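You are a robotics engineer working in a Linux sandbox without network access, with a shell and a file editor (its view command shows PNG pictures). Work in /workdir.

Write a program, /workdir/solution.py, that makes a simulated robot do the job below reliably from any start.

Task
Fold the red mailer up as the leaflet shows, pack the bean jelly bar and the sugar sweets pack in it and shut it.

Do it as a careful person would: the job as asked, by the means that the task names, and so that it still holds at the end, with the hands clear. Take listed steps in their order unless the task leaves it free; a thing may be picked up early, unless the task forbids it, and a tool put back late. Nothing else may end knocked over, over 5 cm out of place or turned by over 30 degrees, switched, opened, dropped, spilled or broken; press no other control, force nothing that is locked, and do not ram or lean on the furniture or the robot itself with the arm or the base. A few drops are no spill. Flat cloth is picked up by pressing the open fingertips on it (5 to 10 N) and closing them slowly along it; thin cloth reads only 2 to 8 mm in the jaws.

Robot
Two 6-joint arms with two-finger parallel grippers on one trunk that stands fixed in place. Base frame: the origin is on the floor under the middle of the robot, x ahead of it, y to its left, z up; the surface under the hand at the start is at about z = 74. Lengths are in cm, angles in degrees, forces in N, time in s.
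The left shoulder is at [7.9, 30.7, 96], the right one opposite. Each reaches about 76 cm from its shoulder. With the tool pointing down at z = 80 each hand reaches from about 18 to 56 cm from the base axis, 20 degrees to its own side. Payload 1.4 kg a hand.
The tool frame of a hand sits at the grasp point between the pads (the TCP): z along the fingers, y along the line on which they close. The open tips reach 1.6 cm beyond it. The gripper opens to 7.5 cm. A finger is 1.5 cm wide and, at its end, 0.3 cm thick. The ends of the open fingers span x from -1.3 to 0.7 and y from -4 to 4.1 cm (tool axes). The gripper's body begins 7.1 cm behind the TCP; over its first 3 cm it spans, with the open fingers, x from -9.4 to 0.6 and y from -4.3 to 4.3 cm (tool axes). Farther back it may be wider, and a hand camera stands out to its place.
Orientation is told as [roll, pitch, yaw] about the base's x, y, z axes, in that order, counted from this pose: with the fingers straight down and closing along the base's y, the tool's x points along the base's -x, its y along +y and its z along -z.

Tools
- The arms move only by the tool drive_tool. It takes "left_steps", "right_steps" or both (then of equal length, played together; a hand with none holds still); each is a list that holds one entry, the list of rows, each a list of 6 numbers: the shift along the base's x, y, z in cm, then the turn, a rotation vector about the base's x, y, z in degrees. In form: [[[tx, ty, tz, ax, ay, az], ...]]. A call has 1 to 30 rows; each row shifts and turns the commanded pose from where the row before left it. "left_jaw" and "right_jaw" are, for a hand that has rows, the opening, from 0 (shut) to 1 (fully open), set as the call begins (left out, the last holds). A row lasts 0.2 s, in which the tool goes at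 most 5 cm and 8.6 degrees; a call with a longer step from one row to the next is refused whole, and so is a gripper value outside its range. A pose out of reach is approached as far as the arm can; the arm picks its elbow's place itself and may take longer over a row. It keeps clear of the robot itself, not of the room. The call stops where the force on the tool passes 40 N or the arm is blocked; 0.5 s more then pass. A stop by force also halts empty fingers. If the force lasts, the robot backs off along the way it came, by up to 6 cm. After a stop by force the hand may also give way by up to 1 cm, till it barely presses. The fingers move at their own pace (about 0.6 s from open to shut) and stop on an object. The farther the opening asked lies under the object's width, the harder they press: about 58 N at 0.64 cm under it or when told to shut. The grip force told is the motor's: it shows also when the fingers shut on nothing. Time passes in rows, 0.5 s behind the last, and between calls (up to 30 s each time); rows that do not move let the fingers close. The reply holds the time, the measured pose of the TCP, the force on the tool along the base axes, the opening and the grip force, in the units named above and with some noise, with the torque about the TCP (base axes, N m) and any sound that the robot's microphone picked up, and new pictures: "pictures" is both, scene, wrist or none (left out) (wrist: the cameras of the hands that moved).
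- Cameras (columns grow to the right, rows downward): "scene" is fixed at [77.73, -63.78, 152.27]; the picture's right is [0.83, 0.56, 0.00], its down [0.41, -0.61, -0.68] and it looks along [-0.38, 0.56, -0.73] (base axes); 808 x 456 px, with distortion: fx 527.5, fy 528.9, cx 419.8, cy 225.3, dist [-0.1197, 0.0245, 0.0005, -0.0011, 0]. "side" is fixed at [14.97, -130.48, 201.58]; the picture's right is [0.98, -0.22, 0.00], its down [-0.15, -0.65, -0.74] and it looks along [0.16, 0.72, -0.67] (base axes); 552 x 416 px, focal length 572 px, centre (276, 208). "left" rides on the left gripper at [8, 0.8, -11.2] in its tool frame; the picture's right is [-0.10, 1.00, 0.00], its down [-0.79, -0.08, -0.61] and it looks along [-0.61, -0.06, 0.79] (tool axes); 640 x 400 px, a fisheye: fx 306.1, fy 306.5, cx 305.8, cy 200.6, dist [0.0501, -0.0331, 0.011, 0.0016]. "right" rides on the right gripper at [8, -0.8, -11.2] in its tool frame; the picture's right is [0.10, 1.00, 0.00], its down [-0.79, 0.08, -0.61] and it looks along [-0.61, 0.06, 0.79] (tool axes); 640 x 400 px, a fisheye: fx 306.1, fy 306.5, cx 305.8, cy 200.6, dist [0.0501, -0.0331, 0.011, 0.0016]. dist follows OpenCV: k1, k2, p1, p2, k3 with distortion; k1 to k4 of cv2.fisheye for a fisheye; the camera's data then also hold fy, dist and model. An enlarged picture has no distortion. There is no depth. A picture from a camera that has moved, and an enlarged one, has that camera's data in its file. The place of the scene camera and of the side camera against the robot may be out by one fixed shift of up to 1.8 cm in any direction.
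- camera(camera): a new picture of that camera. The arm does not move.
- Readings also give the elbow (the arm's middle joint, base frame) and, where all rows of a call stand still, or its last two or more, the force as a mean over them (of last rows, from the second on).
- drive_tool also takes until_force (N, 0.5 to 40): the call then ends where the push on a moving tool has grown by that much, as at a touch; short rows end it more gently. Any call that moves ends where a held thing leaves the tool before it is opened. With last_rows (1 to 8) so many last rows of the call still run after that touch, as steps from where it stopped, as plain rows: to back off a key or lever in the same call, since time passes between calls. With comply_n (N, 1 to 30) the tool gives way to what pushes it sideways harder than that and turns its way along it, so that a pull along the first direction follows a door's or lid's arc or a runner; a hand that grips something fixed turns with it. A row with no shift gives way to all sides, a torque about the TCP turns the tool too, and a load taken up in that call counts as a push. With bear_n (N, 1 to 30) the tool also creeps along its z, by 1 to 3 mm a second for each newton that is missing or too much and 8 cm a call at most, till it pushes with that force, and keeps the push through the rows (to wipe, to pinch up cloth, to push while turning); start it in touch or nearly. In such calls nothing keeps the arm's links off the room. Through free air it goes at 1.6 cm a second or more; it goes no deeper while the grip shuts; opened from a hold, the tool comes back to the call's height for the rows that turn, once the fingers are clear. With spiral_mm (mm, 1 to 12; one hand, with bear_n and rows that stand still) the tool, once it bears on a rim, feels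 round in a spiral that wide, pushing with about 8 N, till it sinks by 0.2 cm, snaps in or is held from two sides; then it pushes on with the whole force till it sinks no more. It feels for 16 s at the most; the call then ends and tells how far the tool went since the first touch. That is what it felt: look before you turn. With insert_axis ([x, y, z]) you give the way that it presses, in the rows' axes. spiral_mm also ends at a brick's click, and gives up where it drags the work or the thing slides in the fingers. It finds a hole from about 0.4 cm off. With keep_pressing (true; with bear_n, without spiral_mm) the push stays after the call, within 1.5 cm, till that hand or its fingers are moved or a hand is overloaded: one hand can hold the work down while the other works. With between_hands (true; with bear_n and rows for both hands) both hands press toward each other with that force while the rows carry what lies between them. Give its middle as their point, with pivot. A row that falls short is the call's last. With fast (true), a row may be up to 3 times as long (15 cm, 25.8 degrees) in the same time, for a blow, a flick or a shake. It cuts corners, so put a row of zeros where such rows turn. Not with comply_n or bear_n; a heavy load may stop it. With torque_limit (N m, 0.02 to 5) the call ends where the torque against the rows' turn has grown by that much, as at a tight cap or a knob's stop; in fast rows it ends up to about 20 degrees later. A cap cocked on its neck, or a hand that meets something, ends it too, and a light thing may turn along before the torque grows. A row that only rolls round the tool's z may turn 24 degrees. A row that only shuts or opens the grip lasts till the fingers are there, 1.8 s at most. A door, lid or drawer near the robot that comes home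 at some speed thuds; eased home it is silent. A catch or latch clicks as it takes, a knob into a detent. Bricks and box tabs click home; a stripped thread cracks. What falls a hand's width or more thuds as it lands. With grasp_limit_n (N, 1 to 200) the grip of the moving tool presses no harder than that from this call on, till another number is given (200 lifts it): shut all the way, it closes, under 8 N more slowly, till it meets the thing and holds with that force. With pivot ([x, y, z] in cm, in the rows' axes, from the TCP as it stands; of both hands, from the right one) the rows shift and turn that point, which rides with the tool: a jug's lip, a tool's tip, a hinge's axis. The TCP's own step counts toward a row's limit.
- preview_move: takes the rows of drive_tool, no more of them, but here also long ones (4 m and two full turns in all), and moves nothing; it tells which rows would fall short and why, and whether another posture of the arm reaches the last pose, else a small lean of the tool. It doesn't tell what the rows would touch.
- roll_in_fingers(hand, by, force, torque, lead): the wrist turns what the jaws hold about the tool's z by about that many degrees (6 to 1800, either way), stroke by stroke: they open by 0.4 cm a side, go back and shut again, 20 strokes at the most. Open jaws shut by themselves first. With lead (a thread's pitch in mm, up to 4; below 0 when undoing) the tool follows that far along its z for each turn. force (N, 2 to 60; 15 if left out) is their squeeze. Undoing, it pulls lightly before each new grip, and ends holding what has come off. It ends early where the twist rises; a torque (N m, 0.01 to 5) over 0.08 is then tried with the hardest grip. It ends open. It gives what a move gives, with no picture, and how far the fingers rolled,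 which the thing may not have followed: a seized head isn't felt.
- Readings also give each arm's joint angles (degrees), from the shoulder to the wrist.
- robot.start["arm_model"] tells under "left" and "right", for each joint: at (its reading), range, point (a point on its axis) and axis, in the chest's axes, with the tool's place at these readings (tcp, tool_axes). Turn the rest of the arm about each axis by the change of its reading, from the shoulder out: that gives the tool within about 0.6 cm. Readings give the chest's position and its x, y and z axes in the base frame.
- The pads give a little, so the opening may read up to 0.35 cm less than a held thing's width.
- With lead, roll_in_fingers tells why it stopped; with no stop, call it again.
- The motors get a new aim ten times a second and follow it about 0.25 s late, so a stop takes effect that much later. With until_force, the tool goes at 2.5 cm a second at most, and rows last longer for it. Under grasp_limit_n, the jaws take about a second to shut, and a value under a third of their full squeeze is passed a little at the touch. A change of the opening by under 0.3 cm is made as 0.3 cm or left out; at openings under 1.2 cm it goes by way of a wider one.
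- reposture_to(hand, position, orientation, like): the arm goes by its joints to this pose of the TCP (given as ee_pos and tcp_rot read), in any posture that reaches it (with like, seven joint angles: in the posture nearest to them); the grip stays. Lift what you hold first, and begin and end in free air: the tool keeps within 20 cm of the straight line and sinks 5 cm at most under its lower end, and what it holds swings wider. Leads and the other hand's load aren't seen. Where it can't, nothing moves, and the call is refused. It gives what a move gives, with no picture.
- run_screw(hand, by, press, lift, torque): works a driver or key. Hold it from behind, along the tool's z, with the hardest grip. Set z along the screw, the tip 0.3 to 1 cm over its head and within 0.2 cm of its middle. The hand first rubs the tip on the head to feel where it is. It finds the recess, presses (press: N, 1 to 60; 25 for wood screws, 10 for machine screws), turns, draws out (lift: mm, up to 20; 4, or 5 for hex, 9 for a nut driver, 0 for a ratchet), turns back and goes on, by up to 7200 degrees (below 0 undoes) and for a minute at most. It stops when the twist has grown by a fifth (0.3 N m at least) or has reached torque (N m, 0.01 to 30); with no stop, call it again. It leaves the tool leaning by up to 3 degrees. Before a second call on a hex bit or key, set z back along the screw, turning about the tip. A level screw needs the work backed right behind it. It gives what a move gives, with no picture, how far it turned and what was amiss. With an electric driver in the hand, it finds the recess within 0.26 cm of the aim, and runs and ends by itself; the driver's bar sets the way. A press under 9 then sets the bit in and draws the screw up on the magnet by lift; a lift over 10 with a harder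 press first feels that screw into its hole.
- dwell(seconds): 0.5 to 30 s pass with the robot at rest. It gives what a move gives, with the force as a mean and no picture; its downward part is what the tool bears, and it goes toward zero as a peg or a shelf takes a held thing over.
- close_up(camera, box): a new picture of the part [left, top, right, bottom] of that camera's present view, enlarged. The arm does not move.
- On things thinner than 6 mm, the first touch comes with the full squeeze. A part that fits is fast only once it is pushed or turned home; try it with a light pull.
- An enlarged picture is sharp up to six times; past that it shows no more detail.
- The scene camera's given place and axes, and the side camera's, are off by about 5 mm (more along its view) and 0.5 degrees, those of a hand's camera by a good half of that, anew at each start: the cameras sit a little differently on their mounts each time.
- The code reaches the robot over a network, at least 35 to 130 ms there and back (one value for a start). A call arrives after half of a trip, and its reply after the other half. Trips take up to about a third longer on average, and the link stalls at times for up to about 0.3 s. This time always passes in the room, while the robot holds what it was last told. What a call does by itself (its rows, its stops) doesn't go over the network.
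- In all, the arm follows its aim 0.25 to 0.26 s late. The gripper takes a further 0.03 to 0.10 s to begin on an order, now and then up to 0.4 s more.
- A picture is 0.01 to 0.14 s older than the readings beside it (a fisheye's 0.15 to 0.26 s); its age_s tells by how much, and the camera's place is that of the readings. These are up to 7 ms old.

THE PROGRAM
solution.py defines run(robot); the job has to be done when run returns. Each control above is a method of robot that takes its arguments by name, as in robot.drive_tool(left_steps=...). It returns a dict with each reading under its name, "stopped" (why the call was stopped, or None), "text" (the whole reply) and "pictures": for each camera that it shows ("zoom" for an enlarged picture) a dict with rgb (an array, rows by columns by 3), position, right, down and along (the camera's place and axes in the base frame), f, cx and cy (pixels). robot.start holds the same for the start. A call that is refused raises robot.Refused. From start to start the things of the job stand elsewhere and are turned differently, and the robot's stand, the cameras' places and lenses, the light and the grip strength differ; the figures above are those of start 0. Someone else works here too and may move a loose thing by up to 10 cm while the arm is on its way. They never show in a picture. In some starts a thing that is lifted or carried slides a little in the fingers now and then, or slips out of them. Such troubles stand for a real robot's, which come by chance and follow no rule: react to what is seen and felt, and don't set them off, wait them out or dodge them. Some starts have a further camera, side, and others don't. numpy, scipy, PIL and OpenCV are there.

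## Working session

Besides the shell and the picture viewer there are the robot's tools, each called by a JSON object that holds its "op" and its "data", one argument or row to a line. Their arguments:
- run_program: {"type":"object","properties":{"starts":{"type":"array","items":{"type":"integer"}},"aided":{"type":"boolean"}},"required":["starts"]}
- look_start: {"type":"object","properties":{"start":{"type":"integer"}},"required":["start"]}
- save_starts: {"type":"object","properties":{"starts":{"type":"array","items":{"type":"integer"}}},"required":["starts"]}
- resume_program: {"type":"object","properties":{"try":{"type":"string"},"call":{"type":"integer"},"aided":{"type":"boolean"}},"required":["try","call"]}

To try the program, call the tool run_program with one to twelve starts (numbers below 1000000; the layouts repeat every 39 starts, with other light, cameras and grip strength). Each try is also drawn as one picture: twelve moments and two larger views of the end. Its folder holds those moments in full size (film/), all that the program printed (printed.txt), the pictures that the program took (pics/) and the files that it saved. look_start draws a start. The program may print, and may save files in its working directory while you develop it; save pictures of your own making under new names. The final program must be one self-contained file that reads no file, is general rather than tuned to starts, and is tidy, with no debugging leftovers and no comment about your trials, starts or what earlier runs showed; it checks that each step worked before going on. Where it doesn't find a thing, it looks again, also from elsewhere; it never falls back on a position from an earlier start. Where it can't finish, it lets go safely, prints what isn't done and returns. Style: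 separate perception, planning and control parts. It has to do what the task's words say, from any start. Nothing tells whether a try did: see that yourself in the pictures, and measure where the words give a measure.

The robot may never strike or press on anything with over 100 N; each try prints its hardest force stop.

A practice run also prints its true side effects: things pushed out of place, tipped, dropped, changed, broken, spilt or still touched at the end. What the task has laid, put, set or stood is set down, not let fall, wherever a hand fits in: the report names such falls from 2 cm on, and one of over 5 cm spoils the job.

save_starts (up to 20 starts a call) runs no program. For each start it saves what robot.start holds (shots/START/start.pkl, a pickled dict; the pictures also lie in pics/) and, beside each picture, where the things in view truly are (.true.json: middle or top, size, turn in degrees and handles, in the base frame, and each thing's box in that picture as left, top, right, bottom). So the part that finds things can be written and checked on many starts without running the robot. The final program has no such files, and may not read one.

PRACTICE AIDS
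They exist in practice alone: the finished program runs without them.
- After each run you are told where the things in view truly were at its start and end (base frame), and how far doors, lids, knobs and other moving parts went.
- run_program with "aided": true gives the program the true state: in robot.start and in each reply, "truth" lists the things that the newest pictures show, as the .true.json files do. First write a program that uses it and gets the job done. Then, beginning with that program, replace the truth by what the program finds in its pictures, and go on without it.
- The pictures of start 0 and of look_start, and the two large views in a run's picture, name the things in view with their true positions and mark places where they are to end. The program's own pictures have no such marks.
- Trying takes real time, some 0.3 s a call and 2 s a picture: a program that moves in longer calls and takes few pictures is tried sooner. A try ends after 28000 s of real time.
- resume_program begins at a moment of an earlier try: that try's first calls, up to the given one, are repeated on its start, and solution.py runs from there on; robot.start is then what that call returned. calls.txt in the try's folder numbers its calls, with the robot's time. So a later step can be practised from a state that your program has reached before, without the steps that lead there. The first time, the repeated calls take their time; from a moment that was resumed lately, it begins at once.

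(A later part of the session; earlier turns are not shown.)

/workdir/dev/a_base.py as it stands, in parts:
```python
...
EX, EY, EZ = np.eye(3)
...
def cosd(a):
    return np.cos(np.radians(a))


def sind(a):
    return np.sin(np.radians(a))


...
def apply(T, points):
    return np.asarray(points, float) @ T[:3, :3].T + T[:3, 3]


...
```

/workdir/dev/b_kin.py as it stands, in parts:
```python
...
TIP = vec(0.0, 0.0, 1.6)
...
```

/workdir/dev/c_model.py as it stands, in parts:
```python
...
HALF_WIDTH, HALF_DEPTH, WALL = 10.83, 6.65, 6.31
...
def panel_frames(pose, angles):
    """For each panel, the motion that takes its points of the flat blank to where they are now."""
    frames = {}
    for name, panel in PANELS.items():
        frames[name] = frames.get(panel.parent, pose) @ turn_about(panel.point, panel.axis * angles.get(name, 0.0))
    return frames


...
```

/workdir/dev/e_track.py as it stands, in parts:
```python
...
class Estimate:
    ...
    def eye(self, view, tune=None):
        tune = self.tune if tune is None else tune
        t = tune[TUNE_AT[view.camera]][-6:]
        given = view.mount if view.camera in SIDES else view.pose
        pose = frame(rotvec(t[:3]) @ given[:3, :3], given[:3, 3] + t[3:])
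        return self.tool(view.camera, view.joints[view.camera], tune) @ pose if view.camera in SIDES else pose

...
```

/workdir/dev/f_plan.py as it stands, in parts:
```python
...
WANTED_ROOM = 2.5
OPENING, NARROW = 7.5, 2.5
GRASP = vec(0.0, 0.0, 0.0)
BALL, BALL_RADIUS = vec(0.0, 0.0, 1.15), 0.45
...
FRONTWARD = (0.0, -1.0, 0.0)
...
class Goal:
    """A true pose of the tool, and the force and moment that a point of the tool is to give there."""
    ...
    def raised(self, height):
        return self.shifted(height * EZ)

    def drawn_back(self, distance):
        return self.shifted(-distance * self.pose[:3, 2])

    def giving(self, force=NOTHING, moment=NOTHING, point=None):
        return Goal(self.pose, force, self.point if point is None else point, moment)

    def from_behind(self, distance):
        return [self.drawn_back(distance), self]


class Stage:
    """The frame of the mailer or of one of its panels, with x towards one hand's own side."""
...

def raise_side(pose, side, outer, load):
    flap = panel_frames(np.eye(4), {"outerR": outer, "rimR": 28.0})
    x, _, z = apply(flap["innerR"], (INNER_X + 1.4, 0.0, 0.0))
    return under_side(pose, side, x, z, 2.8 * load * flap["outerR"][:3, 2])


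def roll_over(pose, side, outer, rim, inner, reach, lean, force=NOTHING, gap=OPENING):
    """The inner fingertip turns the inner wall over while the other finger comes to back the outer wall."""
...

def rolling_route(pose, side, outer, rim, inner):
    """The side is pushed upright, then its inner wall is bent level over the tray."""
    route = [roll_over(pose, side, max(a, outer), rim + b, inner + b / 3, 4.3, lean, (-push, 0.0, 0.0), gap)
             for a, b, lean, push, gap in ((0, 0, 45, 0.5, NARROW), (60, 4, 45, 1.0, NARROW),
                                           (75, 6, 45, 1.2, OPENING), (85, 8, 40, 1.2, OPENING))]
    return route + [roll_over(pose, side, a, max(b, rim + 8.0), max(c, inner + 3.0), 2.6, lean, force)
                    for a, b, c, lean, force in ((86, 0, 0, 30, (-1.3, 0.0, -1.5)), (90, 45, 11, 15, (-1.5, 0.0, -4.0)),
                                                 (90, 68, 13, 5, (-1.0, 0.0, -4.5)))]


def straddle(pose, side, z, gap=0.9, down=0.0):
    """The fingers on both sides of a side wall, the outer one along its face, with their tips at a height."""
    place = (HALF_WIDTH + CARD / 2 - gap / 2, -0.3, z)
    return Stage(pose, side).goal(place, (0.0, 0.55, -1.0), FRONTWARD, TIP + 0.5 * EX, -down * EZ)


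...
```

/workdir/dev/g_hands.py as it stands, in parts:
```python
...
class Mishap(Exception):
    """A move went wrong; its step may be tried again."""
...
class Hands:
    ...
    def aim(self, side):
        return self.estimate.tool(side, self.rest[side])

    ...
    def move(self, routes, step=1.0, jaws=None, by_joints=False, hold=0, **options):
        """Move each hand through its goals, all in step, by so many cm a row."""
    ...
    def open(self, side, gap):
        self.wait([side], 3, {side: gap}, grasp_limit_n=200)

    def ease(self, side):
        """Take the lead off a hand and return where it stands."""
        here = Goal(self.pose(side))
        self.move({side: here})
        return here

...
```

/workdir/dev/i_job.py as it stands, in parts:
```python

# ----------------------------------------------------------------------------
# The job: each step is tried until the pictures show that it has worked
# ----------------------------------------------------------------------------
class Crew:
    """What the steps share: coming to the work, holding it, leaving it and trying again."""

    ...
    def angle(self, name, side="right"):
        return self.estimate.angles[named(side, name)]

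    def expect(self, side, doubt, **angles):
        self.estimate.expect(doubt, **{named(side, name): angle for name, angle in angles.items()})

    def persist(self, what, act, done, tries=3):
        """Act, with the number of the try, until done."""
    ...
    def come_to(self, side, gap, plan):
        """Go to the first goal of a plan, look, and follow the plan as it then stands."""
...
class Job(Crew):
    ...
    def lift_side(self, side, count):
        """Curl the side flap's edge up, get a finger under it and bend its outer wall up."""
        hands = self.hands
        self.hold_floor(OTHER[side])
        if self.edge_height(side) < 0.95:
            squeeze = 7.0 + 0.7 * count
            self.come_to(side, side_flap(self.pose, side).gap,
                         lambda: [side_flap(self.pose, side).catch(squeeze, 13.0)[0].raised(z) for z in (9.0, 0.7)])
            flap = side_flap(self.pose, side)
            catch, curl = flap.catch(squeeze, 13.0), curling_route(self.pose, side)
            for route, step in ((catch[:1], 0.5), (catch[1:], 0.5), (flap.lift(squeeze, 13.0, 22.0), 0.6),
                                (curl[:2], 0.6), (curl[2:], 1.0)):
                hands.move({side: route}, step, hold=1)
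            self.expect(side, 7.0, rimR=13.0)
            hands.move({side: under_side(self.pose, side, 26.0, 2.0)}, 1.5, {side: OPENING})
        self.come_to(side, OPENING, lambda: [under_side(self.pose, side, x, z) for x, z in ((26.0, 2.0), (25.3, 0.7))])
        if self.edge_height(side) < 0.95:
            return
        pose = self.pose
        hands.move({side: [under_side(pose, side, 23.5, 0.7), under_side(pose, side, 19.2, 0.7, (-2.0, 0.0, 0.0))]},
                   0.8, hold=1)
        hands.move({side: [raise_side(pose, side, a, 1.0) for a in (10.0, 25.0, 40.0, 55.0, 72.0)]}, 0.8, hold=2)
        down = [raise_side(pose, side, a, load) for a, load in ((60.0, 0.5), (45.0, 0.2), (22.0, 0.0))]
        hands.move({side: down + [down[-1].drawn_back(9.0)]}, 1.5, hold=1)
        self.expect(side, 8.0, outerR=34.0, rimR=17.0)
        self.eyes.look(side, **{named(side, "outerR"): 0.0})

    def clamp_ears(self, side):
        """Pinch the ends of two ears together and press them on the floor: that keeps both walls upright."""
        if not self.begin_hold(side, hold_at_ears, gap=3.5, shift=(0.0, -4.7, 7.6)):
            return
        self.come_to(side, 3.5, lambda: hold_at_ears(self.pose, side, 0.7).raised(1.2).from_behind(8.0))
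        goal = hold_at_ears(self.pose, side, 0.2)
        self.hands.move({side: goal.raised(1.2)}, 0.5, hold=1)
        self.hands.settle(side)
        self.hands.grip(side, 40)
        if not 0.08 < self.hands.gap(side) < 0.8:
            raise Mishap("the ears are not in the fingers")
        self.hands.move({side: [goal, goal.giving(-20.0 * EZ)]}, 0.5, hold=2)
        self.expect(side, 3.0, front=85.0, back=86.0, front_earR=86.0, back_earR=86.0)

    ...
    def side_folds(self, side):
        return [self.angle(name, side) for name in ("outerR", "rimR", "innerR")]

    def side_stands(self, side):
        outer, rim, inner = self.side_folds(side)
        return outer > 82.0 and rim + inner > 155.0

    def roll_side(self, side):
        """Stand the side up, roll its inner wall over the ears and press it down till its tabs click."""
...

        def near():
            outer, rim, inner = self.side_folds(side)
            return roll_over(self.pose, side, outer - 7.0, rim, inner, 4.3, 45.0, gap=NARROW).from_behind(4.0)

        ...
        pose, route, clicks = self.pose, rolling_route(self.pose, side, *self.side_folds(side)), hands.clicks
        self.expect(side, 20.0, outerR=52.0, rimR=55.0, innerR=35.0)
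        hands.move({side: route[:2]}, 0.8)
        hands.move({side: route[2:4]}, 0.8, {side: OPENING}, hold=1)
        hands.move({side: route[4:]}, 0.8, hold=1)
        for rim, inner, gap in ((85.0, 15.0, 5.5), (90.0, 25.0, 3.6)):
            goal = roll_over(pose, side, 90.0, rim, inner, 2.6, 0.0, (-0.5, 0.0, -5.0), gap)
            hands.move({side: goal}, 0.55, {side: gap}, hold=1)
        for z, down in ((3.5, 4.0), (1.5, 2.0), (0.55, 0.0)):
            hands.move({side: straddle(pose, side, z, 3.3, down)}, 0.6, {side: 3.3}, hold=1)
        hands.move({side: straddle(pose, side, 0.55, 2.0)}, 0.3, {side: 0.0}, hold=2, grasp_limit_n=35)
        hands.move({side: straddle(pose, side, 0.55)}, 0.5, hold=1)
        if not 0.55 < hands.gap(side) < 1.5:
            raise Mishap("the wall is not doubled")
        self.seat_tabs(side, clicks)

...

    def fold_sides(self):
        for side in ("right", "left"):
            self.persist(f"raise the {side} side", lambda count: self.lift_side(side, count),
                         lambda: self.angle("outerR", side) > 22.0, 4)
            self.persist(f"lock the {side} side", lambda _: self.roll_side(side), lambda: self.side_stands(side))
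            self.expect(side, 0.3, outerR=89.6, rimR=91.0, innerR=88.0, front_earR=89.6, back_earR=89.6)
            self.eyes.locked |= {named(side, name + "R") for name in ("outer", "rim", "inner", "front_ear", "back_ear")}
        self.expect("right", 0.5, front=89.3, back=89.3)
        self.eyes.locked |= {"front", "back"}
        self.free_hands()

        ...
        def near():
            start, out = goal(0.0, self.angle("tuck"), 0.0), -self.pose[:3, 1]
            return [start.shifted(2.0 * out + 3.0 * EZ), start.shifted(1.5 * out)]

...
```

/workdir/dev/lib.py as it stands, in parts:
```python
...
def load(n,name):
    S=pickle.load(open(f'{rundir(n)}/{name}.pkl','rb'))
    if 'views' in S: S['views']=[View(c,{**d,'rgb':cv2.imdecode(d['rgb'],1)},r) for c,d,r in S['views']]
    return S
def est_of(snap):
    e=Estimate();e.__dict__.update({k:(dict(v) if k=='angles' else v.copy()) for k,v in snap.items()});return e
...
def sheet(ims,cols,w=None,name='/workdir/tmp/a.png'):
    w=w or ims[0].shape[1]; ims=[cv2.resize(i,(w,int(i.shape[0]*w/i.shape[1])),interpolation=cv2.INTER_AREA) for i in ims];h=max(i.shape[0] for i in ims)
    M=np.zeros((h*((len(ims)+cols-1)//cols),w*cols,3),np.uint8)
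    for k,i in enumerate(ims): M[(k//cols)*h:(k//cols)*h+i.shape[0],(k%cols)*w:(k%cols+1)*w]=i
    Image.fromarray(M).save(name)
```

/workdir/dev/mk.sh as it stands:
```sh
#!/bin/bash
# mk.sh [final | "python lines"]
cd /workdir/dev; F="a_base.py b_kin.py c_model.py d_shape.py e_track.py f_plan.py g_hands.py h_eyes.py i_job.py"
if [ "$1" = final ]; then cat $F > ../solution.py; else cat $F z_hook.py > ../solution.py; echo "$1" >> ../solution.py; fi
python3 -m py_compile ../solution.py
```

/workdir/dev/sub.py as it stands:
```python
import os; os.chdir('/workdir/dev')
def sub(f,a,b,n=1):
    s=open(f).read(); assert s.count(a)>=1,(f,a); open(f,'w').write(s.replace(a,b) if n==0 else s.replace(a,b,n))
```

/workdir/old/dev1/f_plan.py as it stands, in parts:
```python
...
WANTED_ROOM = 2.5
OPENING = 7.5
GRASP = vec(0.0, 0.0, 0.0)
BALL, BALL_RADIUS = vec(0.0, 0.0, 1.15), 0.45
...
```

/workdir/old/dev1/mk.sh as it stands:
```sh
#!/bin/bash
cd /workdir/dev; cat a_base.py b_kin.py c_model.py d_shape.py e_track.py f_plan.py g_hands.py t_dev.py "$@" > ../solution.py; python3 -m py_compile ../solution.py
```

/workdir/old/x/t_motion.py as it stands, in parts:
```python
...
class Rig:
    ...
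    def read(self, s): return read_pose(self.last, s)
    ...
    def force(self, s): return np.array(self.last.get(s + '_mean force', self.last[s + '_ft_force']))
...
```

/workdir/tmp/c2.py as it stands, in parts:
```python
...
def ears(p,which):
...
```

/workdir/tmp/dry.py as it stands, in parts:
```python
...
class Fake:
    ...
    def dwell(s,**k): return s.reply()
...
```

```bash
cd /workdir; cut -c1-260 runs/075_start5/log.txt | tail -n +4
```

```text
[435] 815s come_to:1610<clamp_ears:1955 [38.4, -0.5, -0.5] off [0.1, -0.3, 0.1] back=81 back_earR=79? outerR=32? front_earL=73(T82) back_earL=76 rimL=-7(T0) innerL=6(T-0) m0.89/0.04 1s 
[441] clamp_ears:1957 g3.49 at[-10.9, 0.5, 1.3] [38.3, -0.1, -0.6] back_earL=76 front_earL=82 back_earR=74 back=81 front_earR=80 front=85 miss [0.2, 0.0, 0.2] F [-0.5, -1.5, 0.8] plan [0.0, 0.0, 0.0]
[447] clamp_ears:1962 g0.26 at[-10.7, 0.0, -0.4] [38.8, -0.6, -0.7] back_earL=92 front_earL=92 back=89 front_earR=78 front=92 miss [-0.0, 0.5, 0.6] F [0.0, -2.6, 24.9] plan [0.0, 0.0, -20.0]
[451] 834s come_to:1610<roll_side:1995 [38.8, -0.9, -1.0] off [0.0, -0.3, -0.3] front=89(T92) back=88 outerR=31(T0) front_earL=86(T92) back_earL=86(T92) rimL=-7(T0) innerL=6(T-0) m0.67/0.08 1s BAD
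[455] 836s come_to:1610<roll_side:1995 [38.9, -0.8, -0.8] off [0.2, -0.2, -0.1] front=94 outerR=1 front_earL=92 back_earL=92 rimL=0 innerL=-0 m0.85/0.06 1s 
  [456] ! stopped in row 4 (right hand): the force on the tool passed its limit at 50 N (the readings are from after the stop); the commanded pose is now the measured one come_to:1613<roll_side:1995
  [457] MISHAP stopped in row 4 (right hand): the force on the tool passed its limit at 50 N (the readings are from after the stop); the commanded pose is now the measured one come_to:1613<roll_side:1995<logged:2347
[471] 856s _hpersist:2348<fold_sides:2037 [38.7, 1.4, -5.2] off [0.2, -0.1, 0.0] front=85? back=78? back_earR=83(T74) outerR=10 front_earL=88(T74) back_earL=93(T76) m0.80/0.11 1s BAD
== [471] lock the right side #1
[475] 860s come_to:1610<press:1657 [38.6, 1.3, -5.2] off [0.1, -0.2, -0.0] back_earR=75 front_earL=74 back_earL=76 m0.88/0.05 1s 
[483] 873s come_to:1610<straighten:1901 [38.6, 1.5, -5.3] off [0.1, -0.0, -0.1]  m0.85/0.06 0s 
[496] 896s come_to:1610<clamp_ears:1955 [38.7, 1.3, -5.2] off [0.2, -0.2, -0.0] back=81 m0.90/0.05 0s 
[502] clamp_ears:1957 g3.49 at[-11.1, -0.4, 1.0] [38.5, 1.5, -5.2] back_earL=76 front_earL=74 back=81 front=82 miss [0.4, 0.9, 0.5] F [-1.0, -1.4, 0.7] plan [0.0, 0.0, 0.0]
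[508] clamp_ears:1962 g0.26 at[-10.9, -0.4, -0.5] [38.8, 1.1, -4.7] back_earL=89 front_earL=89 back=90 front=90 miss [0.2, 0.9, 0.7] F [-0.5, -4.5, 24.8] plan [0.0, 0.0, -20.0]
[512] 914s come_to:1610<roll_side:1995 [39.0, 0.8, -4.8] off [0.2, -0.3, -0.1] front=86(T90) back=89 front_earL=86 back_earL=86 m0.80/0.07 1s 
  [513] ! stopped in row 4 (right hand): the force on the tool passed its limit at 59 N (the readings are from after the stop); the commanded pose is now the measured one come_to:1613<roll_side:1995
  [514] MISHAP stopped in row 4 (right hand): the force on the tool passed its limit at 59 N (the readings are from after the stop); the commanded pose is now the measured one come_to:1613<roll_side:1995<logged:2347
  [518] ! right hand out of reach, approached as far as the arm can: row 3 (row 3: the arm would meet the robot's body; short by 0.5 cm and 0.0 degrees) leave:1624<back_off:1642
  [518] MISHAP out of reach leave:1624<back_off:1642<_hpersist:2348
[528] 932s _hpersist:2348<fold_sides:2037 [39.2, 2.2, -7.0] off [0.2, -0.2, 0.2] back=78? back_earR=78(T74) front_earL=75 m0.77/0.10 1s 
== [528] lock the right side #2
[533] 940s come_to:1610<press:1657 [39.2, 2.1, -7.0] off [0.2, -0.2, 0.2] back_earR=77(T74) back_earL=87(T76) m0.85/0.05 1s 
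[541] 952s come_to:1610<straighten:1901 [39.3, 2.2, -7.1] off [0.1, -0.0, -0.2] back_earR=77(T74) rimR=8(T4) back_earL=87(T76) m0.86/0.06 1s 
[554] 974s come_to:1610<clamp_ears:1955 [39.4, 2.1, -7.0] off [0.2, -0.1, -0.0] back=81 back_earR=77(T74) back_earL=76 m0.89/0.05 1s 
[560] clamp_ears:1957 g3.49 at[-10.9, -0.4, 0.9] [39.2, 2.2, -6.9] back_earL=76 front_earL=73 back=81 front=83 miss [0.2, 0.9, 0.6] F [-0.7, -2.2, 2.6] plan [0.0, 0.0, 0.0]
[566] clamp_ears:1962 g0.26 at[-10.8, -0.3, -0.5] [39.7, 1.9, -6.2] back_earL=89 front_earL=89 back=89 front=88 miss [0.1, 0.8, 0.8] F [-1.1, -3.0, 24.5] plan [0.0, 0.0, -20.0]
[570] 993s come_to:1610<roll_side:1995 [39.9, 1.6, -6.2] off [0.1, -0.2, -0.0] front=85(T88) back=89 rimR=10(T4) innerR=-3(T1) front_earL=86 back_earL=86 m0.83/0.07 1s 
  [571] ! stopped in row 4 (right hand): the force on the tool passed its limit at 65 N (the readings are from after the stop); the commanded pose is now the measured one come_to:1613<roll_side:1995
  [572] MISHAP stopped in row 4 (right hand): the force on the tool passed its limit at 65 N (the readings are from after the stop); the commanded pose is now the measured one come_to:1613<roll_side:1995<logged:2347
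  [576] ! right hand out of reach, approached as far as the arm can: row 4 (row 4: the arm would meet the robot's body; short by 1.5 cm and 0.0 degrees) leave:1624<back_off:1642
  [576] MISHAP out of reach leave:1624<back_off:1642<_hpersist:2348
[586] 1011s _hpersist:2348<fold_sides:2037 [40.0, 3.0, -8.4] off [0.1, -0.2, 0.1] back=74? lid=7? back_earR=78(T74) front_earL=75(T72) back_earL=76? m0.78/0.10 1s 
  [590] ! right hand out of reach, approached as far as the arm can: row 2 (row 2: the arm would meet the robot's body; short by 2.1 cm and 0.0 degrees) leave:1624<back_off:1642
  [590] MISHAP out of reach leave:1624<back_off:1642
END 591 calls 1016.7 s; real 366 cpu 16
```

```bash
cd /workdir; grep -n -A14 '^44[4-9]' runs/075_start5/where.txt | grep -v -e camera -e close_up | cut -c1-160 | head; cat > tmp/q.py <<'E'
exec(open('/workdir/dev/lib.py').read())
ims=[]
for n in ('L0435','L0451'):
    S=load('75.5',n);e=est_of(S['post'])
    ims+=[v.rgb for v in S['views']]
sheet(ims,3,620)
E
python3 tmp/q.py
```

```text
33:444 825.1 drive_tool  clamp_ears:1959<roll_side:1989<logged:2347 l3 p[38.6, 10.2, 77.0] F[0, -1, -1] g0.22
34:445 830.6 drive_tool  clamp_ears:1962<roll_side:1989<logged:2347 l25 p[38.2, 10.2, 75.4] F[-3, 0, 25] g0.26
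37:448 833.9 drive_tool  travel:1599<come_to:1609<roll_side:1995 r13 p[34.3, -25.5, 81.8] F[0, 1, 1] g2.5
41-452 835.8 drive_tool  travel:1599<come_to:1609<roll_side:1995 r3 p[34.2, -26.6, 76.4] F[-4, -1, 10] g2.5
45-456 837.9 drive_tool  come_to:1613<roll_side:1995<logged:2347 r4 p[34.5, -26.5, 76.4] F[-1, -1, 1] g2.5
46-457 839.5 drive_tool  come_to:1613<roll_side:1995<logged:2347 l5 p[38.4, 10.1, 75.5] F[-3, -2, 25] g0.26
47-458 840.2 drive_tool  back_off:1641<_hpersist:2348<fold_sides:2037 r1 p[34.6, -26.6, 76.4] F[0, -1, 1] g2.5
48-459 841.0 drive_tool  leave:1619<back_off:1642<_hpersist:2348 r1 p[34.6, -26.6, 76.4] F[0, -1, 1] g2.5
49-460 842.3 drive_tool  leave:1621<back_off:1642<_hpersist:2348 r3 p[34.6, -26.1, 77.1] F[-1, -3, 4] g4.45
50-461 843.7 drive_tool  leave:1624<back_off:1642<_hpersist:2348 r4 p[31.6, -30.2, 79.8] F[0, 1, -4] g4.48
```

View /workdir/tmp/a.png

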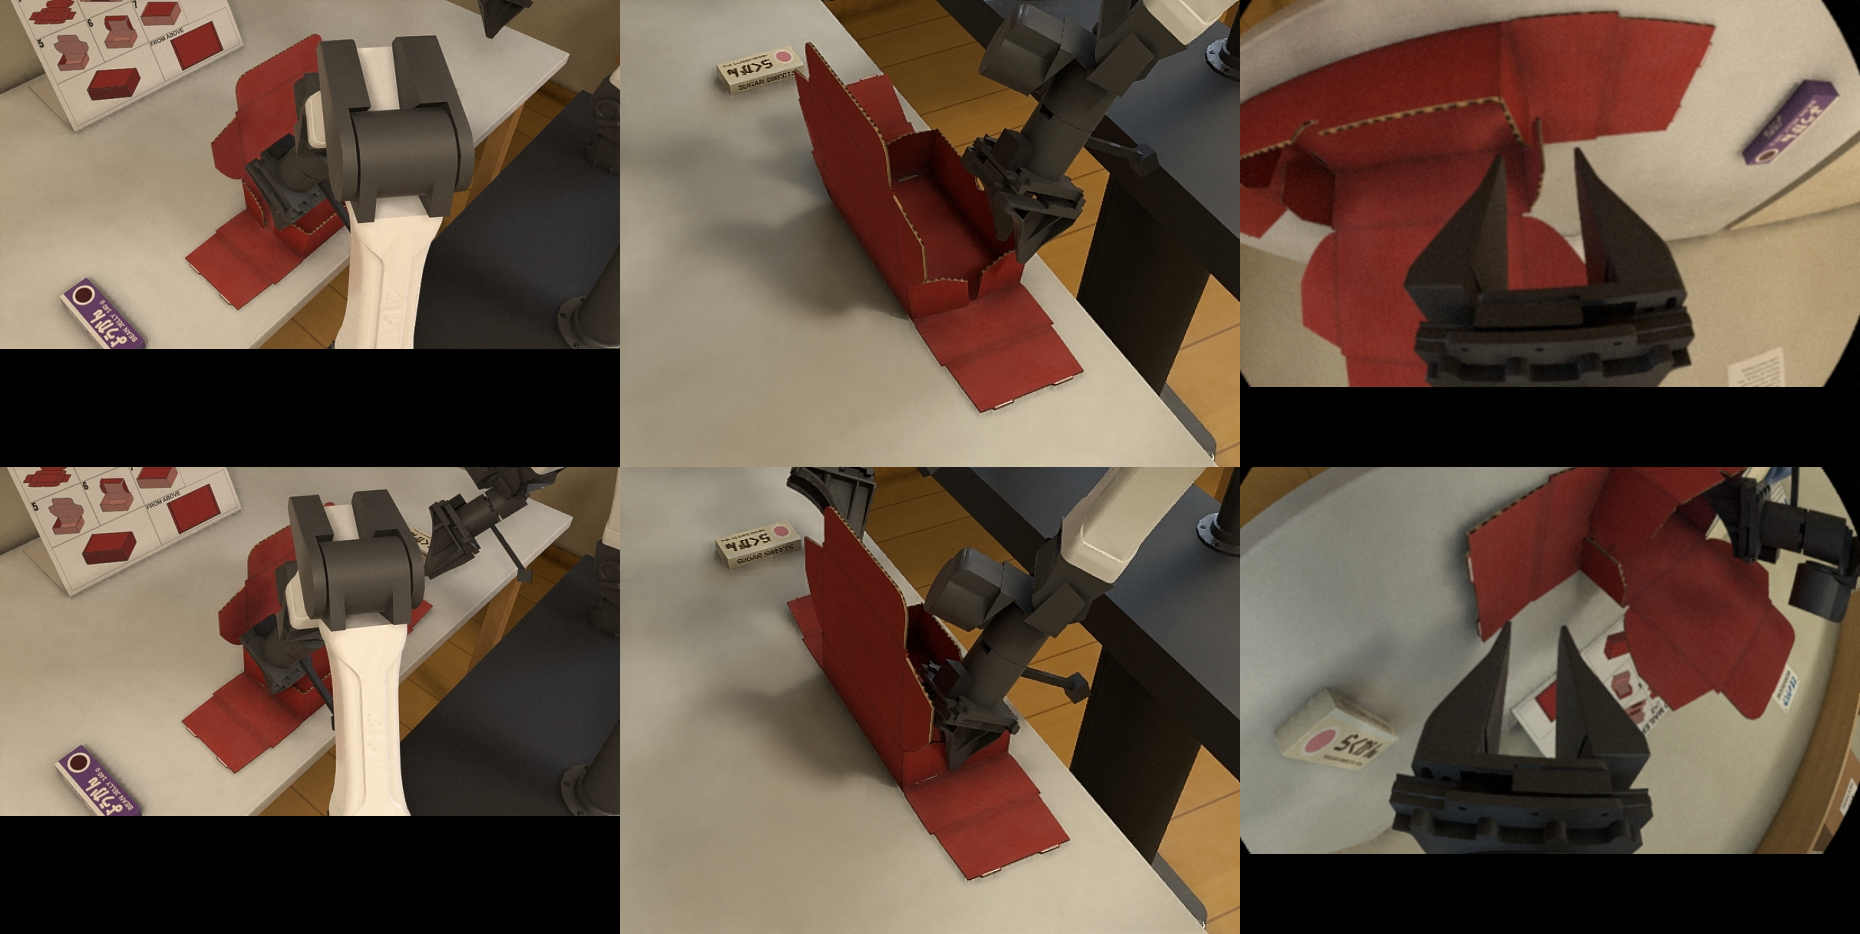

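```bash
cd /workdir; dev/mk.sh "OPT['resume']=('/workdir/runs/071_start5/S0411.pkl','lock the right');OPT['peek']=('roll_side','seat_tabs');OPT['cams']=('scene','side');OPT['until']='raise the left'
Job.clamp_ears=Job.hold_floor
_s=Job.seat_tabs
def st(self,*a):
    _s(self,*a)
    if not self.hands.clicks: raise Enough
Job.seat_tabs=st"
```

```text
(no output)
```

{"op": "resume_program", "data": {
  "try": "071_start5",
  "call": 411,
  "aided": true
}}

```text
start 5: the program ran to its end; ended at 935 s after 152 calls; force stops 1, the hardest at 43 N; side effects: gift is still touched; picture: runs/076_start5/film.png
truly, at the start (base frame, cm): red mailer middle [48.2, -7.3, 74.1], turned 73.0 degrees; bean jelly bar middle [62.0, 37.3, 74.9], turned 104.0 degrees; red mailer inside top [47.8, -7.2, 74.3], turned 73.0 degrees; sugar sweets pack middle [58.8, -39.5, 74.9], turned -85.0 degrees; red mailer left inner wall middle [41.9, -27.3, 74.1], turned to 0.0 degrees (shut 90.0, open 0.0); red mailer left wall top middle [43.0, -24.0, 74.1], turned to 0.0 degrees (shut 90.0, open 0.0); red mailer left outer wall middle [44.0, -20.7, 74.1], turned to 0.0 degrees (shut 90.0, open 0.0); red mailer left back ear middle [34.9, -17.3, 74.1], turned to 0.0 degrees (shut 90.0, open 0.0); red mailer left front ear middle [53.4, -23.1, 74.1], turned to -0.0 degrees (shut 90.0, open 0.0)
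truly, at the end (base frame, cm): red mailer middle [38.5, -0.3, 74.1], turned -91.0 degrees; bean jelly bar middle [44.0, 38.7, 74.9], turned 1.0 degrees; red mailer inside top [38.9, -0.3, 74.3], turned -91.0 degrees; sugar sweets pack middle [42.9, -38.4, 74.9], turned 0.0 degrees; red mailer front wall middle [31.4, -0.2, 77.3], turned to 83.3 degrees (shut 90.0, open 0.0); red mailer left front ear middle [34.5, 10.6, 77.5], turned to 82.1 degrees (shut 90.0, open 0.0); red mailer right inner wall middle [38.3, -12.1, 80.9], turned to 72.1 degrees (shut 90.0, open 0.0); red mailer left back ear middle [42.9, 10.9, 77.6], turned to 75.6 degrees (shut 90.0, open 0.0); red mailer back wall middle [45.6, -0.4, 77.3], turned to 80.7 degrees (shut 90.0, open 0.0); red mailer left outer wall middle [38.6, 13.7, 74.2], turned to 0.0 degrees (shut 90.0, open 0.0); red mailer right wall top middle [38.3, -15.0, 79.5], turned to 35.2 degrees (shut 90.0, open 0.0); red mailer right front ear middle [34.3, -11.2, 77.5], turned to 82.3 degrees (shut 90.0, open 0.0); red mailer right outer wall middle [38.3, -13.1, 76.7], turned to 52.6 degrees (shut 90.0, open 0.0); red mailer right lid wing middle [46.9, -12.4, 87.0], turned to 1.3 degrees (shut 90.0, open 0.0); red mailer right back ear middle [42.6, -11.3, 77.6], turned to 80.4 degrees (shut 90.0, open 0.0); red mailer left wall top middle [38.6, 17.2, 74.2], turned to 0.3 degrees (shut 90.0, open 0.0)
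truly, parts that move: red mailer left inner wall turns from 90 (shut) to 0 (open) degrees: 0 at the start, -0.2 to 0 on the way, -0.2 at the end; red mailer left wall top turns from 90 (shut) to 0 (open) degrees: 0 at the start, 0 to 0.3 on the way, 0.3 at the end; red mailer left outer wall turns from 90 (shut) to 0 (open) degrees: 0 at the start, 0 to 0 on the way, 0 at the end; red mailer left back ear turns from 90 (shut) to 0 (open) degrees: 0 at the start, 0 to 75.7 on the way, 75.6 at the end; red mailer left front ear turns from 90 (shut) to 0 (open) degrees: -0 at the start, -0 to 82.1 on the way, 82.1 at the end; red mailer front wall turns from 90 (shut) to 0 (open) degrees: 74.5 at the start, 74.5 to 90.9 on the way, 83.3 at the end; red mailer right inner wall turns from 90 (shut) to 0 (open) degrees: 1.4 at the start, 1.4 to 123 on the way, 72.1 at the end; red mailer back wall turns from 90 (shut) to 0 (open) degrees: 71.2 at the start, 71.2 to 88.4 on the way, 80.7 at the end
```

```bash
cd /workdir; cut -c1-260 runs/076_start5/log.txt | tail -n +4
```

```text
[431] 804s come_to:1610<roll_side:1995 [38.3, -0.3, -0.6] off [0.1, -0.1, 0.1] back=81 back_earR=83(T74) outerR=33 front_earL=73(T82) rimL=-7(T0) m0.81/0.07 0s 
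[436] roll_side:1998 g2.5 at[15.6, -1.4, 10.2] [38.2, -0.2, -0.7] back_earL=76 front_earL=82 back_earR=80 innerR=2 rimR=6 outerR=62 back=75 front_earR=84 front=82 miss [-0.0, 0.4, 0.1] F [1.9, 3.0, -4.0] plan [-1.0, -0.0, 0.0]
[439] roll_side:1999 g7.49 at[10.4, -1.1, 11.4] [38.2, -0.2, -0.7] back_earR=89 innerR=4 rimR=9 outerR=88 front_earR=89 miss [0.1, 0.1, -0.1] F [1.6, -0.7, -1.5] plan [-1.2, -0.0, 0.0]
[442] roll_side:2000 g7.46 at[8.5, -1.7, 7.3] [38.3, -0.1, -0.5] back_earR=105 innerR=16 rimR=50 outerR=94 front_earR=122 miss [-0.9, 0.7, -0.1] F [5.9, -4.0, 10.3] plan [-1.0, -0.0, -4.5]
[445] roll_side:2003 g5.41 at[8.7, -1.7, 6.9] [38.3, -0.1, -0.5] back_earR=103 innerR=43 rimR=45 front_earR=114 miss [-1.1, 0.7, -0.7] F [5.7, -5.4, 15.5] plan [-0.5, -0.0, -5.0]
[448] roll_side:2003 g3.58 at[8.8, -1.7, 6.8] [38.3, -0.1, -0.5] innerR=45 miss [-1.0, 0.7, -1.3] F [7.4, -6.3, 19.0] plan [-0.5, -0.0, -5.0]
[451] roll_side:2005 g3.2 at[10.6, -1.6, 6.4] [38.3, -0.1, -0.5] innerR=48 miss [-1.3, 1.3, -2.9] F [7.5, -13.9, 30.3] plan [0.0, 0.0, -4.0]
  [452] ! stopped in row 3 (right hand): the force on the tool passed its limit at 43 N (the readings are from after the stop); the commanded pose is now the measured one roll_side:2005<logged:2347
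  [453] MISHAP stopped in row 3 (right hand): the force on the tool passed its limit at 43 N (the readings are from after the stop); the commanded pose is now the measured one roll_side:2005<logged:2347<_hpersist:2348
[466] 838s _hpersist:2348<fold_sides:2037 [38.5, -0.2, -0.4] off [0.3, -0.1, 0.1] back=76? front_earR=85(T80) back_earR=92(T77) outerR=44(T52) rimR=50(T25) innerR=7(T23) front_earL=80 back_earL=76 rimL=-2 innerL=6(T-0) m0.81/0.11 1s BAD
== [466] lock the right side #1
[470] 842s come_to:1610<press:1657 [38.4, -0.4, -0.5] off [0.2, -0.3, 0.1] front_earR=80 back_earR=78 outerR=51 rimR=26? innerR=25? rimL=1 innerL=0 m0.89/0.04 1s 
[478] 855s come_to:1610<straighten:1901 [38.6, -0.4, -0.6] off [0.2, -0.1, -0.1] front=82 m0.86/0.05 0s 
[487] 867s come_to:1610<roll_side:1995 [38.6, -0.4, -0.5] off [0.2, -0.1, 0.1] back=81 m0.84/0.06 0s 
[493] roll_side:1998 g2.5 at[11.9, -0.9, 9.4] [38.4, -0.3, -0.7] back_earR=84 innerR=23 rimR=26 outerR=69 back=78 front_earR=84 front=79 miss [0.3, -0.1, 0.8] F [1.7, 1.2, -0.6] plan [-1.0, 0.0, 0.0]
[496] roll_side:1999 g7.49 at[7.1, -1.1, 9.1] [38.4, -0.3, -0.8] back_earR=88 innerR=33 rimR=37 outerR=86 front_earR=88 miss [0.5, 0.1, 0.4] F [0.1, -0.5, -2.3] plan [-1.2, 0.0, 0.0]
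[499] roll_side:2000 g7.49 at[6.3, -1.0, 6.1] [38.4, -0.3, -0.8] back_earR=109 innerR=50 rimR=51 outerR=91 back=80 front_earR=95 miss [1.3, 0.0, 0.4] F [1.1, -3.9, 5.7] plan [-1.0, 0.0, -4.5]
[502] roll_side:2003 g5.5 at[6.2, -1.1, 5.8] [38.4, -0.3, -0.8] back_earR=110 innerR=57 rimR=47 outerR=93 front_earR=104 miss [1.4, 0.1, 0.4] F [2.0, -4.0, 8.8] plan [-0.5, 0.0, -5.0]
[505] roll_side:2003 g3.68 at[7.0, -1.0, 5.6] [38.4, -0.3, -0.8] back_earR=105 innerR=83 rimR=30 front_earR=102 miss [0.7, 0.0, -0.1] F [3.3, -4.1, 13.0] plan [-0.5, 0.0, -5.0]
[508] roll_side:2005 g3.39 at[9.3, -0.6, 3.0] [38.4, -0.3, -0.8] back_earR=92 innerR=105 rimR=40 outerR=90 front_earR=92 miss [-0.0, 0.3, 0.5] F [-1.0, -0.1, 10.2] plan [0.0, 0.0, -4.0]
[511] roll_side:2005 g3.39 at[9.3, -0.1, 1.7] [38.4, -0.3, -0.8] innerR=109 rimR=44 front_earR=90 miss [-0.0, -0.2, -0.2] F [1.1, -2.2, 12.5] plan [0.0, 0.0, -2.0]
[514] roll_side:2005 g3.33 at[9.3, 0.3, 0.3] [38.4, -0.3, -0.8] back_earR=90 front=81 miss [-0.0, -0.6, 0.3] F [0.4, -2.4, 6.3] plan [0.0, 0.0, 0.0]
[517] roll_side:2006 g2.02 at[9.8, 0.2, 0.3] [38.4, -0.3, -0.8] innerR=120 rimR=49 back=82 miss [0.2, -0.5, 0.2] F [0.7, 2.7, 2.6] plan [0.0, 0.0, 0.0]
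[520] roll_side:2007 g0.9 at[10.4, 0.2, 0.3] [38.4, -0.3, -0.8] innerR=123 rimR=57 miss [0.1, -0.5, 0.2] F [-0.2, -0.0, 3.6] plan [0.0, 0.0, 0.0]
[524] seat_tabs:2017 g1.79 at[10.0, -0.4, 2.4] [38.4, -0.3, -0.8] innerR=120 rimR=47 front=83 miss [0.5, 0.1, 1.1] F [-0.2, 0.6, -4.3] plan [0.0, 0.0, 0.0]
[528] seat_tabs:2019 g0.86 at[11.0, -1.2, 1.2] [38.4, -0.3, -0.8] innerR=118 rimR=61 miss [-0.5, 0.9, 1.3] F [1.1, -3.1, 30.8] plan [0.0, 0.0, -27.0]
[531] seat_tabs:2020 g0.86 at[10.5, 0.1, 2.2] [38.4, -0.3, -0.8]  miss [0.5, -0.8, -0.8] F [1.4, -3.9, 15.5] plan [0.0, 0.0, 0.0]
[535] seat_tabs:2017 g1.79 at[10.1, -0.8, 2.2] [38.4, -0.3, -0.8] innerR=116 rimR=52 miss [0.4, 0.5, 1.3] F [0.1, 0.3, -2.5] plan [0.0, 0.0, 0.0]
[539] seat_tabs:2019 g0.9 at[11.0, -1.6, 0.9] [38.4, -0.3, -0.8] innerR=118 rimR=62 miss [-0.5, 1.3, 1.6] F [1.6, -1.7, 29.0] plan [0.0, 0.0, -27.0]
[542] seat_tabs:2020 g0.86 at[10.4, -0.4, 1.8] [38.4, -0.3, -0.8]  miss [0.6, -0.7, -0.7] F [3.0, -2.8, 13.3] plan [0.0, 0.0, 0.0]
[546] seat_tabs:2017 g1.79 at[10.2, -0.7, 2.3] [38.4, -0.3, -0.8] innerR=116 rimR=52 miss [0.3, 0.4, 1.2] F [-1.9, -0.7, -2.5] plan [0.0, 0.0, 0.0]
[550] seat_tabs:2019 g0.83 at[11.1, -1.5, 1.3] [38.4, -0.3, -0.8] innerR=119 rimR=60 miss [-0.6, 1.2, 1.2] F [1.6, -3.3, 33.9] plan [0.0, 0.0, -27.0]
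[553] seat_tabs:2020 g0.83 at[10.6, -0.3, 2.3] [38.5, -0.3, -0.6]  miss [0.5, -0.8, -0.8] F [-0.6, -3.5, 13.4] plan [0.0, 0.0, 0.0]
[557] seat_tabs:2022 g2.27 at[10.5, -0.6, 6.8] [38.5, -0.3, -0.6] innerR=74 rimR=36 outerR=83 front_earR=88 miss [-0.0, 0.3, 1.0] F [-1.5, 1.6, -1.4] plan [0.0, 0.0, 0.0]
[560] seat_tabs:2028 g2.27 at[10.4, -3.4, 12.4] [38.5, -0.3, -0.6] back_earR=80 innerR=72 outerR=53 front_earR=82 miss [0.1, 0.2, 0.9] F [1.9, 0.8, -1.6] plan [0.0, 0.0, 0.0]
[563] 935s seat_tabs:2031<st:2388 [38.7, -0.3, -0.5] off [0.2, 0.0, 0.1] front=86 front_earR=90(T82) back_earR=90(T80) outerR=49(T53) rimR=55(T35) innerR=44(T72) m0.84/0.07 1s BAD
END 563 calls 935.1 s; real 296 cpu 9
```

```bash
cd /workdir; python3 - <<'E'
exec(open('/workdir/dev/sub.py').read())
sub('f_plan.py','OPENING, NARROW = 7.5, 2.5\n','OPENING = 7.5\n')
sub('f_plan.py','''def raise_side(pose, side, outer, load):
    flap = panel_frames(np.eye(4), {"outerR": outer, "rimR": 28.0})''','''def raise_side(pose, side, outer, rim, load):
    flap = panel_frames(np.eye(4), {"outerR": outer, "rimR": rim + 8.0 * load})''')
s=open('f_plan.py').read()
a=s.index('def rolling_route');b=s.index('def straddle')
s=s[:a]+'''def rolling_routes(pose, side, outer, rim, inner):
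    """The goals that push a raised side upright, and the goals, with their gaps, that bend it over the ears."""
    if rim + inner > 85.0:
        return ([behind_side(pose, side, a, 55.0, OPENING, push)
                 for a, push in ((outer - 12.0, 0.0), (max(outer, 70.0), 2.5), (89.0, 4.5))],
                [(behind_side(pose, side, 90.0, lean, gap, 4.5), gap) for lean, gap in ((35.0, 5.2), (12.0, 3.6))])
    up = [roll_over(pose, side, a, rim + b, inner + b / 3, 4.3, lean, (-push, 0.0, 0.0)) for a, b, lean, push in (
        (outer - 7.0, 0, 45, 0.0), (max(outer, 60.0), 4, 45, 1.0), (75, 6, 45, 1.2), (85, 8, 40, 1.2))]
    return up, [(roll_over(pose, side, a, max(b, rim + 8.0), max(c, inner + 3.0), 2.6, lean, (-x, 0.0, -z), gap), gap)
                for a, b, c, lean, x, z, gap in (
                    (86, 0, 0, 30, 1.3, 1.5, OPENING), (90, 45, 11, 15, 1.5, 4.0, OPENING),
                    (90, 68, 13, 5, 1.0, 4.5, OPENING), (90, 85, 15, 0, 0.5, 5.0, 5.5), (90, 90, 25, 0, 0.5, 5.0, 3.6))]


def behind_side(pose, side, outer, lean, gap, push):
    """The outer fingertip on the outer wall of a side that is doubled already, with the inner one above it."""
    wall = panel_frames(np.eye(4), {"outerR": outer})["outerR"]
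    return Stage(pose, side).goal(apply(wall, (HALF_WIDTH + 4.3, -0.6, 0.0)), (-sind(lean), 0.55, -cosd(lean)),
                                  FRONTWARD, TIP - EY * gap / 2, push * wall[:3, 2])


'''+s[b:]
open('f_plan.py','w').write(s)
sub('g_hands.py','''    def ease(self, side):''','''    def bear(self, side, force):
        """Bear down with another force."""
        self.move({side: Goal(self.aim(side), -force * EZ)}, 0.5, hold=2)

    def ease(self, side):''')
sub('i_job.py','''        hands.move({side: [raise_side(pose, side, a, 1.0) for a in (10.0, 25.0, 40.0, 55.0, 72.0)]}, 0.8, hold=2)
        down = [raise_side(pose, side, a, load) for a, load in ((60.0, 0.5), (45.0, 0.2), (22.0, 0.0))]
        hands.move({side: down + [down[-1].drawn_back(9.0)]}, 1.5, hold=1)
        self.expect(side, 8.0, outerR=34.0, rimR=17.0)
''','''        rim = self.angle("rimR", side)
        up = [raise_side(pose, side, a, rim, 1.0) for a in (10.0, 25.0, 40.0, 55.0, 70.0, 82.0, 92.0, 92.0)]
        hands.move({side: up[:4]}, 0.8)
        hands.push(side, up[4:], 3.0)
        hands.dwell(20)
        down = [raise_side(pose, side, a, rim, load) for a, load in ((75.0, 0.6), (55.0, 0.2), (35.0, 0.0))]
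        hands.move({side: down + [down[-1].drawn_back(9.0)]}, 1.5, hold=1)
        self.expect(side, 7.0, outerR=46.0, rimR=rim + 2.0)
''')
sub('i_job.py','[goal, goal.giving(-20.0 * EZ)]}, 0.5, hold=2)\n        self.expect(side, 3.0, front=85.0, back=86.0, front_earR=86.0, back_earR=86.0)','goal.raised(0.5).giving(-9.0 * EZ)}, 0.5, hold=2)\n        self.expect(side, 3.0, front=89.0, back=87.0, front_earR=89.0, back_earR=89.0)')
s=open('i_job.py').read()
a=s.index('        def near():\n            outer, rim, inner');b=s.index('        for z, down in ((3.5, 4.0)')
s=s[:a]+'''        def routes():
            if self.angle("outerR", side) < RAISED - 3.0:
                raise Mishap("the side has sunk")
            return rolling_routes(self.pose, side, *self.side_folds(side))

        self.come_to(side, OPENING, lambda: routes()[0][0].from_behind(4.0))
        pose, (up, over), clicks = self.pose, routes(), hands.clicks
        self.expect(side, 20.0, outerR=52.0, rimR=55.0, innerR=35.0)
        hands.move({side: up[1:]}, 0.8, hold=1)
        hands.bear(other, 22.0)
        for goal, gap in over:
            hands.move({side: goal}, 0.8 if gap == OPENING else 0.55, {side: gap}, hold=1)
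'''+s[b:]
a=s.index('    def fold_sides');b=s.index('            self.expect(side, 0.3, outerR=89.6')
s=s[:a]+'''    def fold_side(self, side, _):
        self.persist(f"raise the {side} side", lambda count: self.lift_side(side, count),
                     lambda: self.angle("outerR", side) > RAISED, 4)
        self.roll_side(side)

    def fold_sides(self):
        for side in ("right", "left"):
            self.persist(f"lock the {side} side", lambda _: self.fold_side(side), lambda: self.side_stands(side), 4)
'''+s[b:]
s=s.replace('def fold_side(self, side, _):','def fold_side(self, side):')
s=s.replace('''# ----------------------------------------------------------------------------
class Crew:''','''# ----------------------------------------------------------------------------
RAISED = 38.0


class Crew:''')
open('i_job.py','w').write(s)
E
sed -n '/def roll_side/,/def seat_tabs/p' dev/i_job.py; python3 tmp/dry.py '[0]' 'lay' | grep -v leave | cut -c1-200; dev/mk.sh "OPT['resume']=('/workdir/runs/071_start5/S0385.pkl','lock the right');OPT['peek']=('roll_side','seat_tabs','clamp_ears','lift_side');OPT['until']='lay the'"
```

```text
    def roll_side(self, side):
        """Stand the side up, roll its inner wall over the ears and press it down till its tabs click."""
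        hands, other = self.hands, OTHER[side]
        if self.side_stands(other):
            self.hold_side_wall(other)
        else:
            for wall, least in (("front", 81.0), ("back", 79.0)):
                if self.angle(wall) < least:
                    self.hold_floor(other)
                    self.straighten(side, wall)
            self.clamp_ears(other)

        def routes():
            if self.angle("outerR", side) < RAISED - 3.0:
                raise Mishap("the side has sunk")
            return rolling_routes(self.pose, side, *self.side_folds(side))

        self.come_to(side, OPENING, lambda: routes()[0][0].from_behind(4.0))
        pose, (up, over), clicks = self.pose, routes(), hands.clicks
        self.expect(side, 20.0, outerR=52.0, rimR=55.0, innerR=35.0)
        hands.move({side: up[1:]}, 0.8, hold=1)
        hands.bear(other, 22.0)
        for goal, gap in over:
            hands.move({side: goal}, 0.8 if gap == OPENING else 0.55, {side: gap}, hold=1)
        for z, down in ((3.5, 4.0), (1.5, 2.0), (0.55, 0.0)):
            hands.move({side: straddle(pose, side, z, 3.3, down)}, 0.6, {side: 3.3}, hold=1)
        hands.move({side: straddle(pose, side, 0.55, 2.0)}, 0.3, {side: 0.0}, hold=2, grasp_limit_n=35)
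        hands.move({side: straddle(pose, side, 0.55)}, 0.5, hold=1)
        if not 0.55 < hands.gap(side) < 1.5:
            raise Mishap("the wall is not doubled")
        self.seat_tabs(side, clicks)

    def seat_tabs(self, side, clicks):
0 calls 293 rows 2238 looks 36 pics 120 10s set the bean#0 set the suga#0 turn the bla#0 turn the bla#1
     raise_floor:291<fold_walls:331 rcard 0.4
     roll_side:450<fold_side:485<fold_sides:489 ltrunk 0.9
     roll_side:454<fold_side:485<fold_sides:489 rcard -1.0
     roll_side:455<fold_side:485<fold_sides:489 rcard -1.0
     roll_side:456<fold_side:485<fold_sides:489 rcard -0.5
     seat_tabs:465<roll_side:459<fold_side:485 rcard -0.3
     seat_tabs:466<roll_side:459<fold_side:485 rcard 0.6
     seat_tabs:468<roll_side:459<fold_side:485 rtrunk 0.2
     seat_tabs:469<roll_side:459<fold_side:485 rtrunk 0.7
     seat_tabs:469<roll_side:459<fold_side:485 rcard -1.0
     seat_tabs:470<roll_side:459<fold_side:485 rcard 0.7
     lift_side:397<fold_side:483<fold_sides:489 lcard 0.8
     roll_side:450<fold_side:485<fold_sides:489 rtrunk 1.2
     roll_side:454<fold_side:485<fold_sides:489 lcard -1.0
     roll_side:455<fold_side:485<fold_sides:489 lcard -1.0
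     roll_side:456<fold_side:485<fold_sides:489 lcard -0.5
     seat_tabs:465<roll_side:459<fold_side:485 lcard -0.3
     seat_tabs:466<roll_side:459<fold_side:485 lcard 0.6
     seat_tabs:468<roll_side:459<fold_side:485 ltrunk 0.2
     seat_tabs:469<roll_side:459<fold_side:485 ltrunk 0.7
     seat_tabs:469<roll_side:459<fold_side:485 lcard -1.0
     seat_tabs:470<roll_side:459<fold_side:485 lcard 0.7
```

{"op": "resume_program", "data": {
  "try": "071_start5",
  "call": 385,
  "aided": true
}}

```text
start 5: the program ran to its end; ended at 1193 s after 416 calls; force stops 2, the hardest at 46 N; side effects: none; picture: runs/077_start5/film.png
truly, at the start (base frame, cm): red mailer middle [48.2, -7.3, 74.1], turned 73.0 degrees; bean jelly bar middle [62.0, 37.3, 74.9], turned 104.0 degrees; red mailer inside top [47.8, -7.2, 74.3], turned 73.0 degrees; sugar sweets pack middle [58.8, -39.5, 74.9], turned -85.0 degrees; red mailer left inner wall middle [41.9, -27.3, 74.1], turned to 0.0 degrees (shut 90.0, open 0.0); red mailer left wall top middle [43.0, -24.0, 74.1], turned to 0.0 degrees (shut 90.0, open 0.0); red mailer left outer wall middle [44.0, -20.7, 74.1], turned to 0.0 degrees (shut 90.0, open 0.0); red mailer left back ear middle [34.9, -17.3, 74.1], turned to 0.0 degrees (shut 90.0, open 0.0); red mailer left front ear middle [53.4, -23.1, 74.1], turned to -0.0 degrees (shut 90.0, open 0.0)
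truly, at the end (base frame, cm): red mailer middle [39.1, -0.4, 74.1], turned -90.0 degrees; bean jelly bar middle [44.0, 38.7, 74.9], turned 1.0 degrees; red mailer inside top [39.5, -0.4, 74.3], turned -90.0 degrees; sugar sweets pack middle [42.9, -38.4, 74.9], turned 0.0 degrees; red mailer right lid wing middle [45.8, -12.5, 87.1], turned to 1.3 degrees (shut 90.0, open 0.0); red mailer right wall top middle [39.0, -10.9, 80.4], turned to 92.0 degrees (shut 90.0, open 0.0); red mailer left lid wing middle [46.0, 11.6, 87.1], turned to 0.6 degrees (shut 90.0, open 0.0); red mailer right front ear middle [35.3, -10.9, 77.2], turned to 89.6 degrees (shut 90.0, open 0.0); red mailer left wall top middle [39.2, 10.1, 80.4], turned to 92.8 degrees (shut 90.0, open 0.0); red mailer right outer wall middle [39.0, -11.3, 77.3], turned to 89.6 degrees (shut 90.0, open 0.0); red mailer right inner wall middle [39.0, -10.6, 77.3], turned to 87.3 degrees (shut 90.0, open 0.0); red mailer left front ear middle [35.5, 10.1, 77.2], turned to 89.6 degrees (shut 90.0, open 0.0); red mailer left outer wall middle [39.2, 10.4, 77.3], turned to 89.6 degrees (shut 90.0, open 0.0); red mailer right back ear middle [42.7, -11.0, 77.2], turned to 89.6 degrees (shut 90.0, open 0.0); red mailer left inner wall middle [39.2, 9.7, 77.3], turned to 86.5 degrees (shut 90.0, open 0.0); red mailer left back ear middle [42.9, 10.1, 77.2], turned to 89.6 degrees (shut 90.0, open 0.0)
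truly, parts that move: red mailer left inner wall turns from 90 (shut) to 0 (open) degrees: 0 at the start, -1.3 to 110.3 on the way, 86.5 at the end; red mailer left wall top turns from 90 (shut) to 0 (open) degrees: 0 at the start, -11.5 to 98.4 on the way, 92.8 at the end; red mailer left outer wall turns from 90 (shut) to 0 (open) degrees: 0 at the start, -0.7 to 90.4 on the way, 89.6 at the end; red mailer left back ear turns from 90 (shut) to 0 (open) degrees: 0 at the start, 0 to 144.5 on the way, 89.6 at the end; red mailer left front ear turns from 90 (shut) to 0 (open) degrees: -0 at the start, -11.5 to 156.6 on the way, 89.6 at the end; red mailer right lid wing turns from 90 (shut) to 0 (open) degrees: 0 at the start, 0 to 3.5 on the way, 1.3 at the end; red mailer right back ear turns from 90 (shut) to 0 (open) degrees: 0 at the start, -5.6 to 141 on the way, 89.6 at the end; red mailer right inner wall turns from 90 (shut) to 0 (open) degrees: 0 at the start, 0 to 110.3 on the way, 87.3 at the end
```

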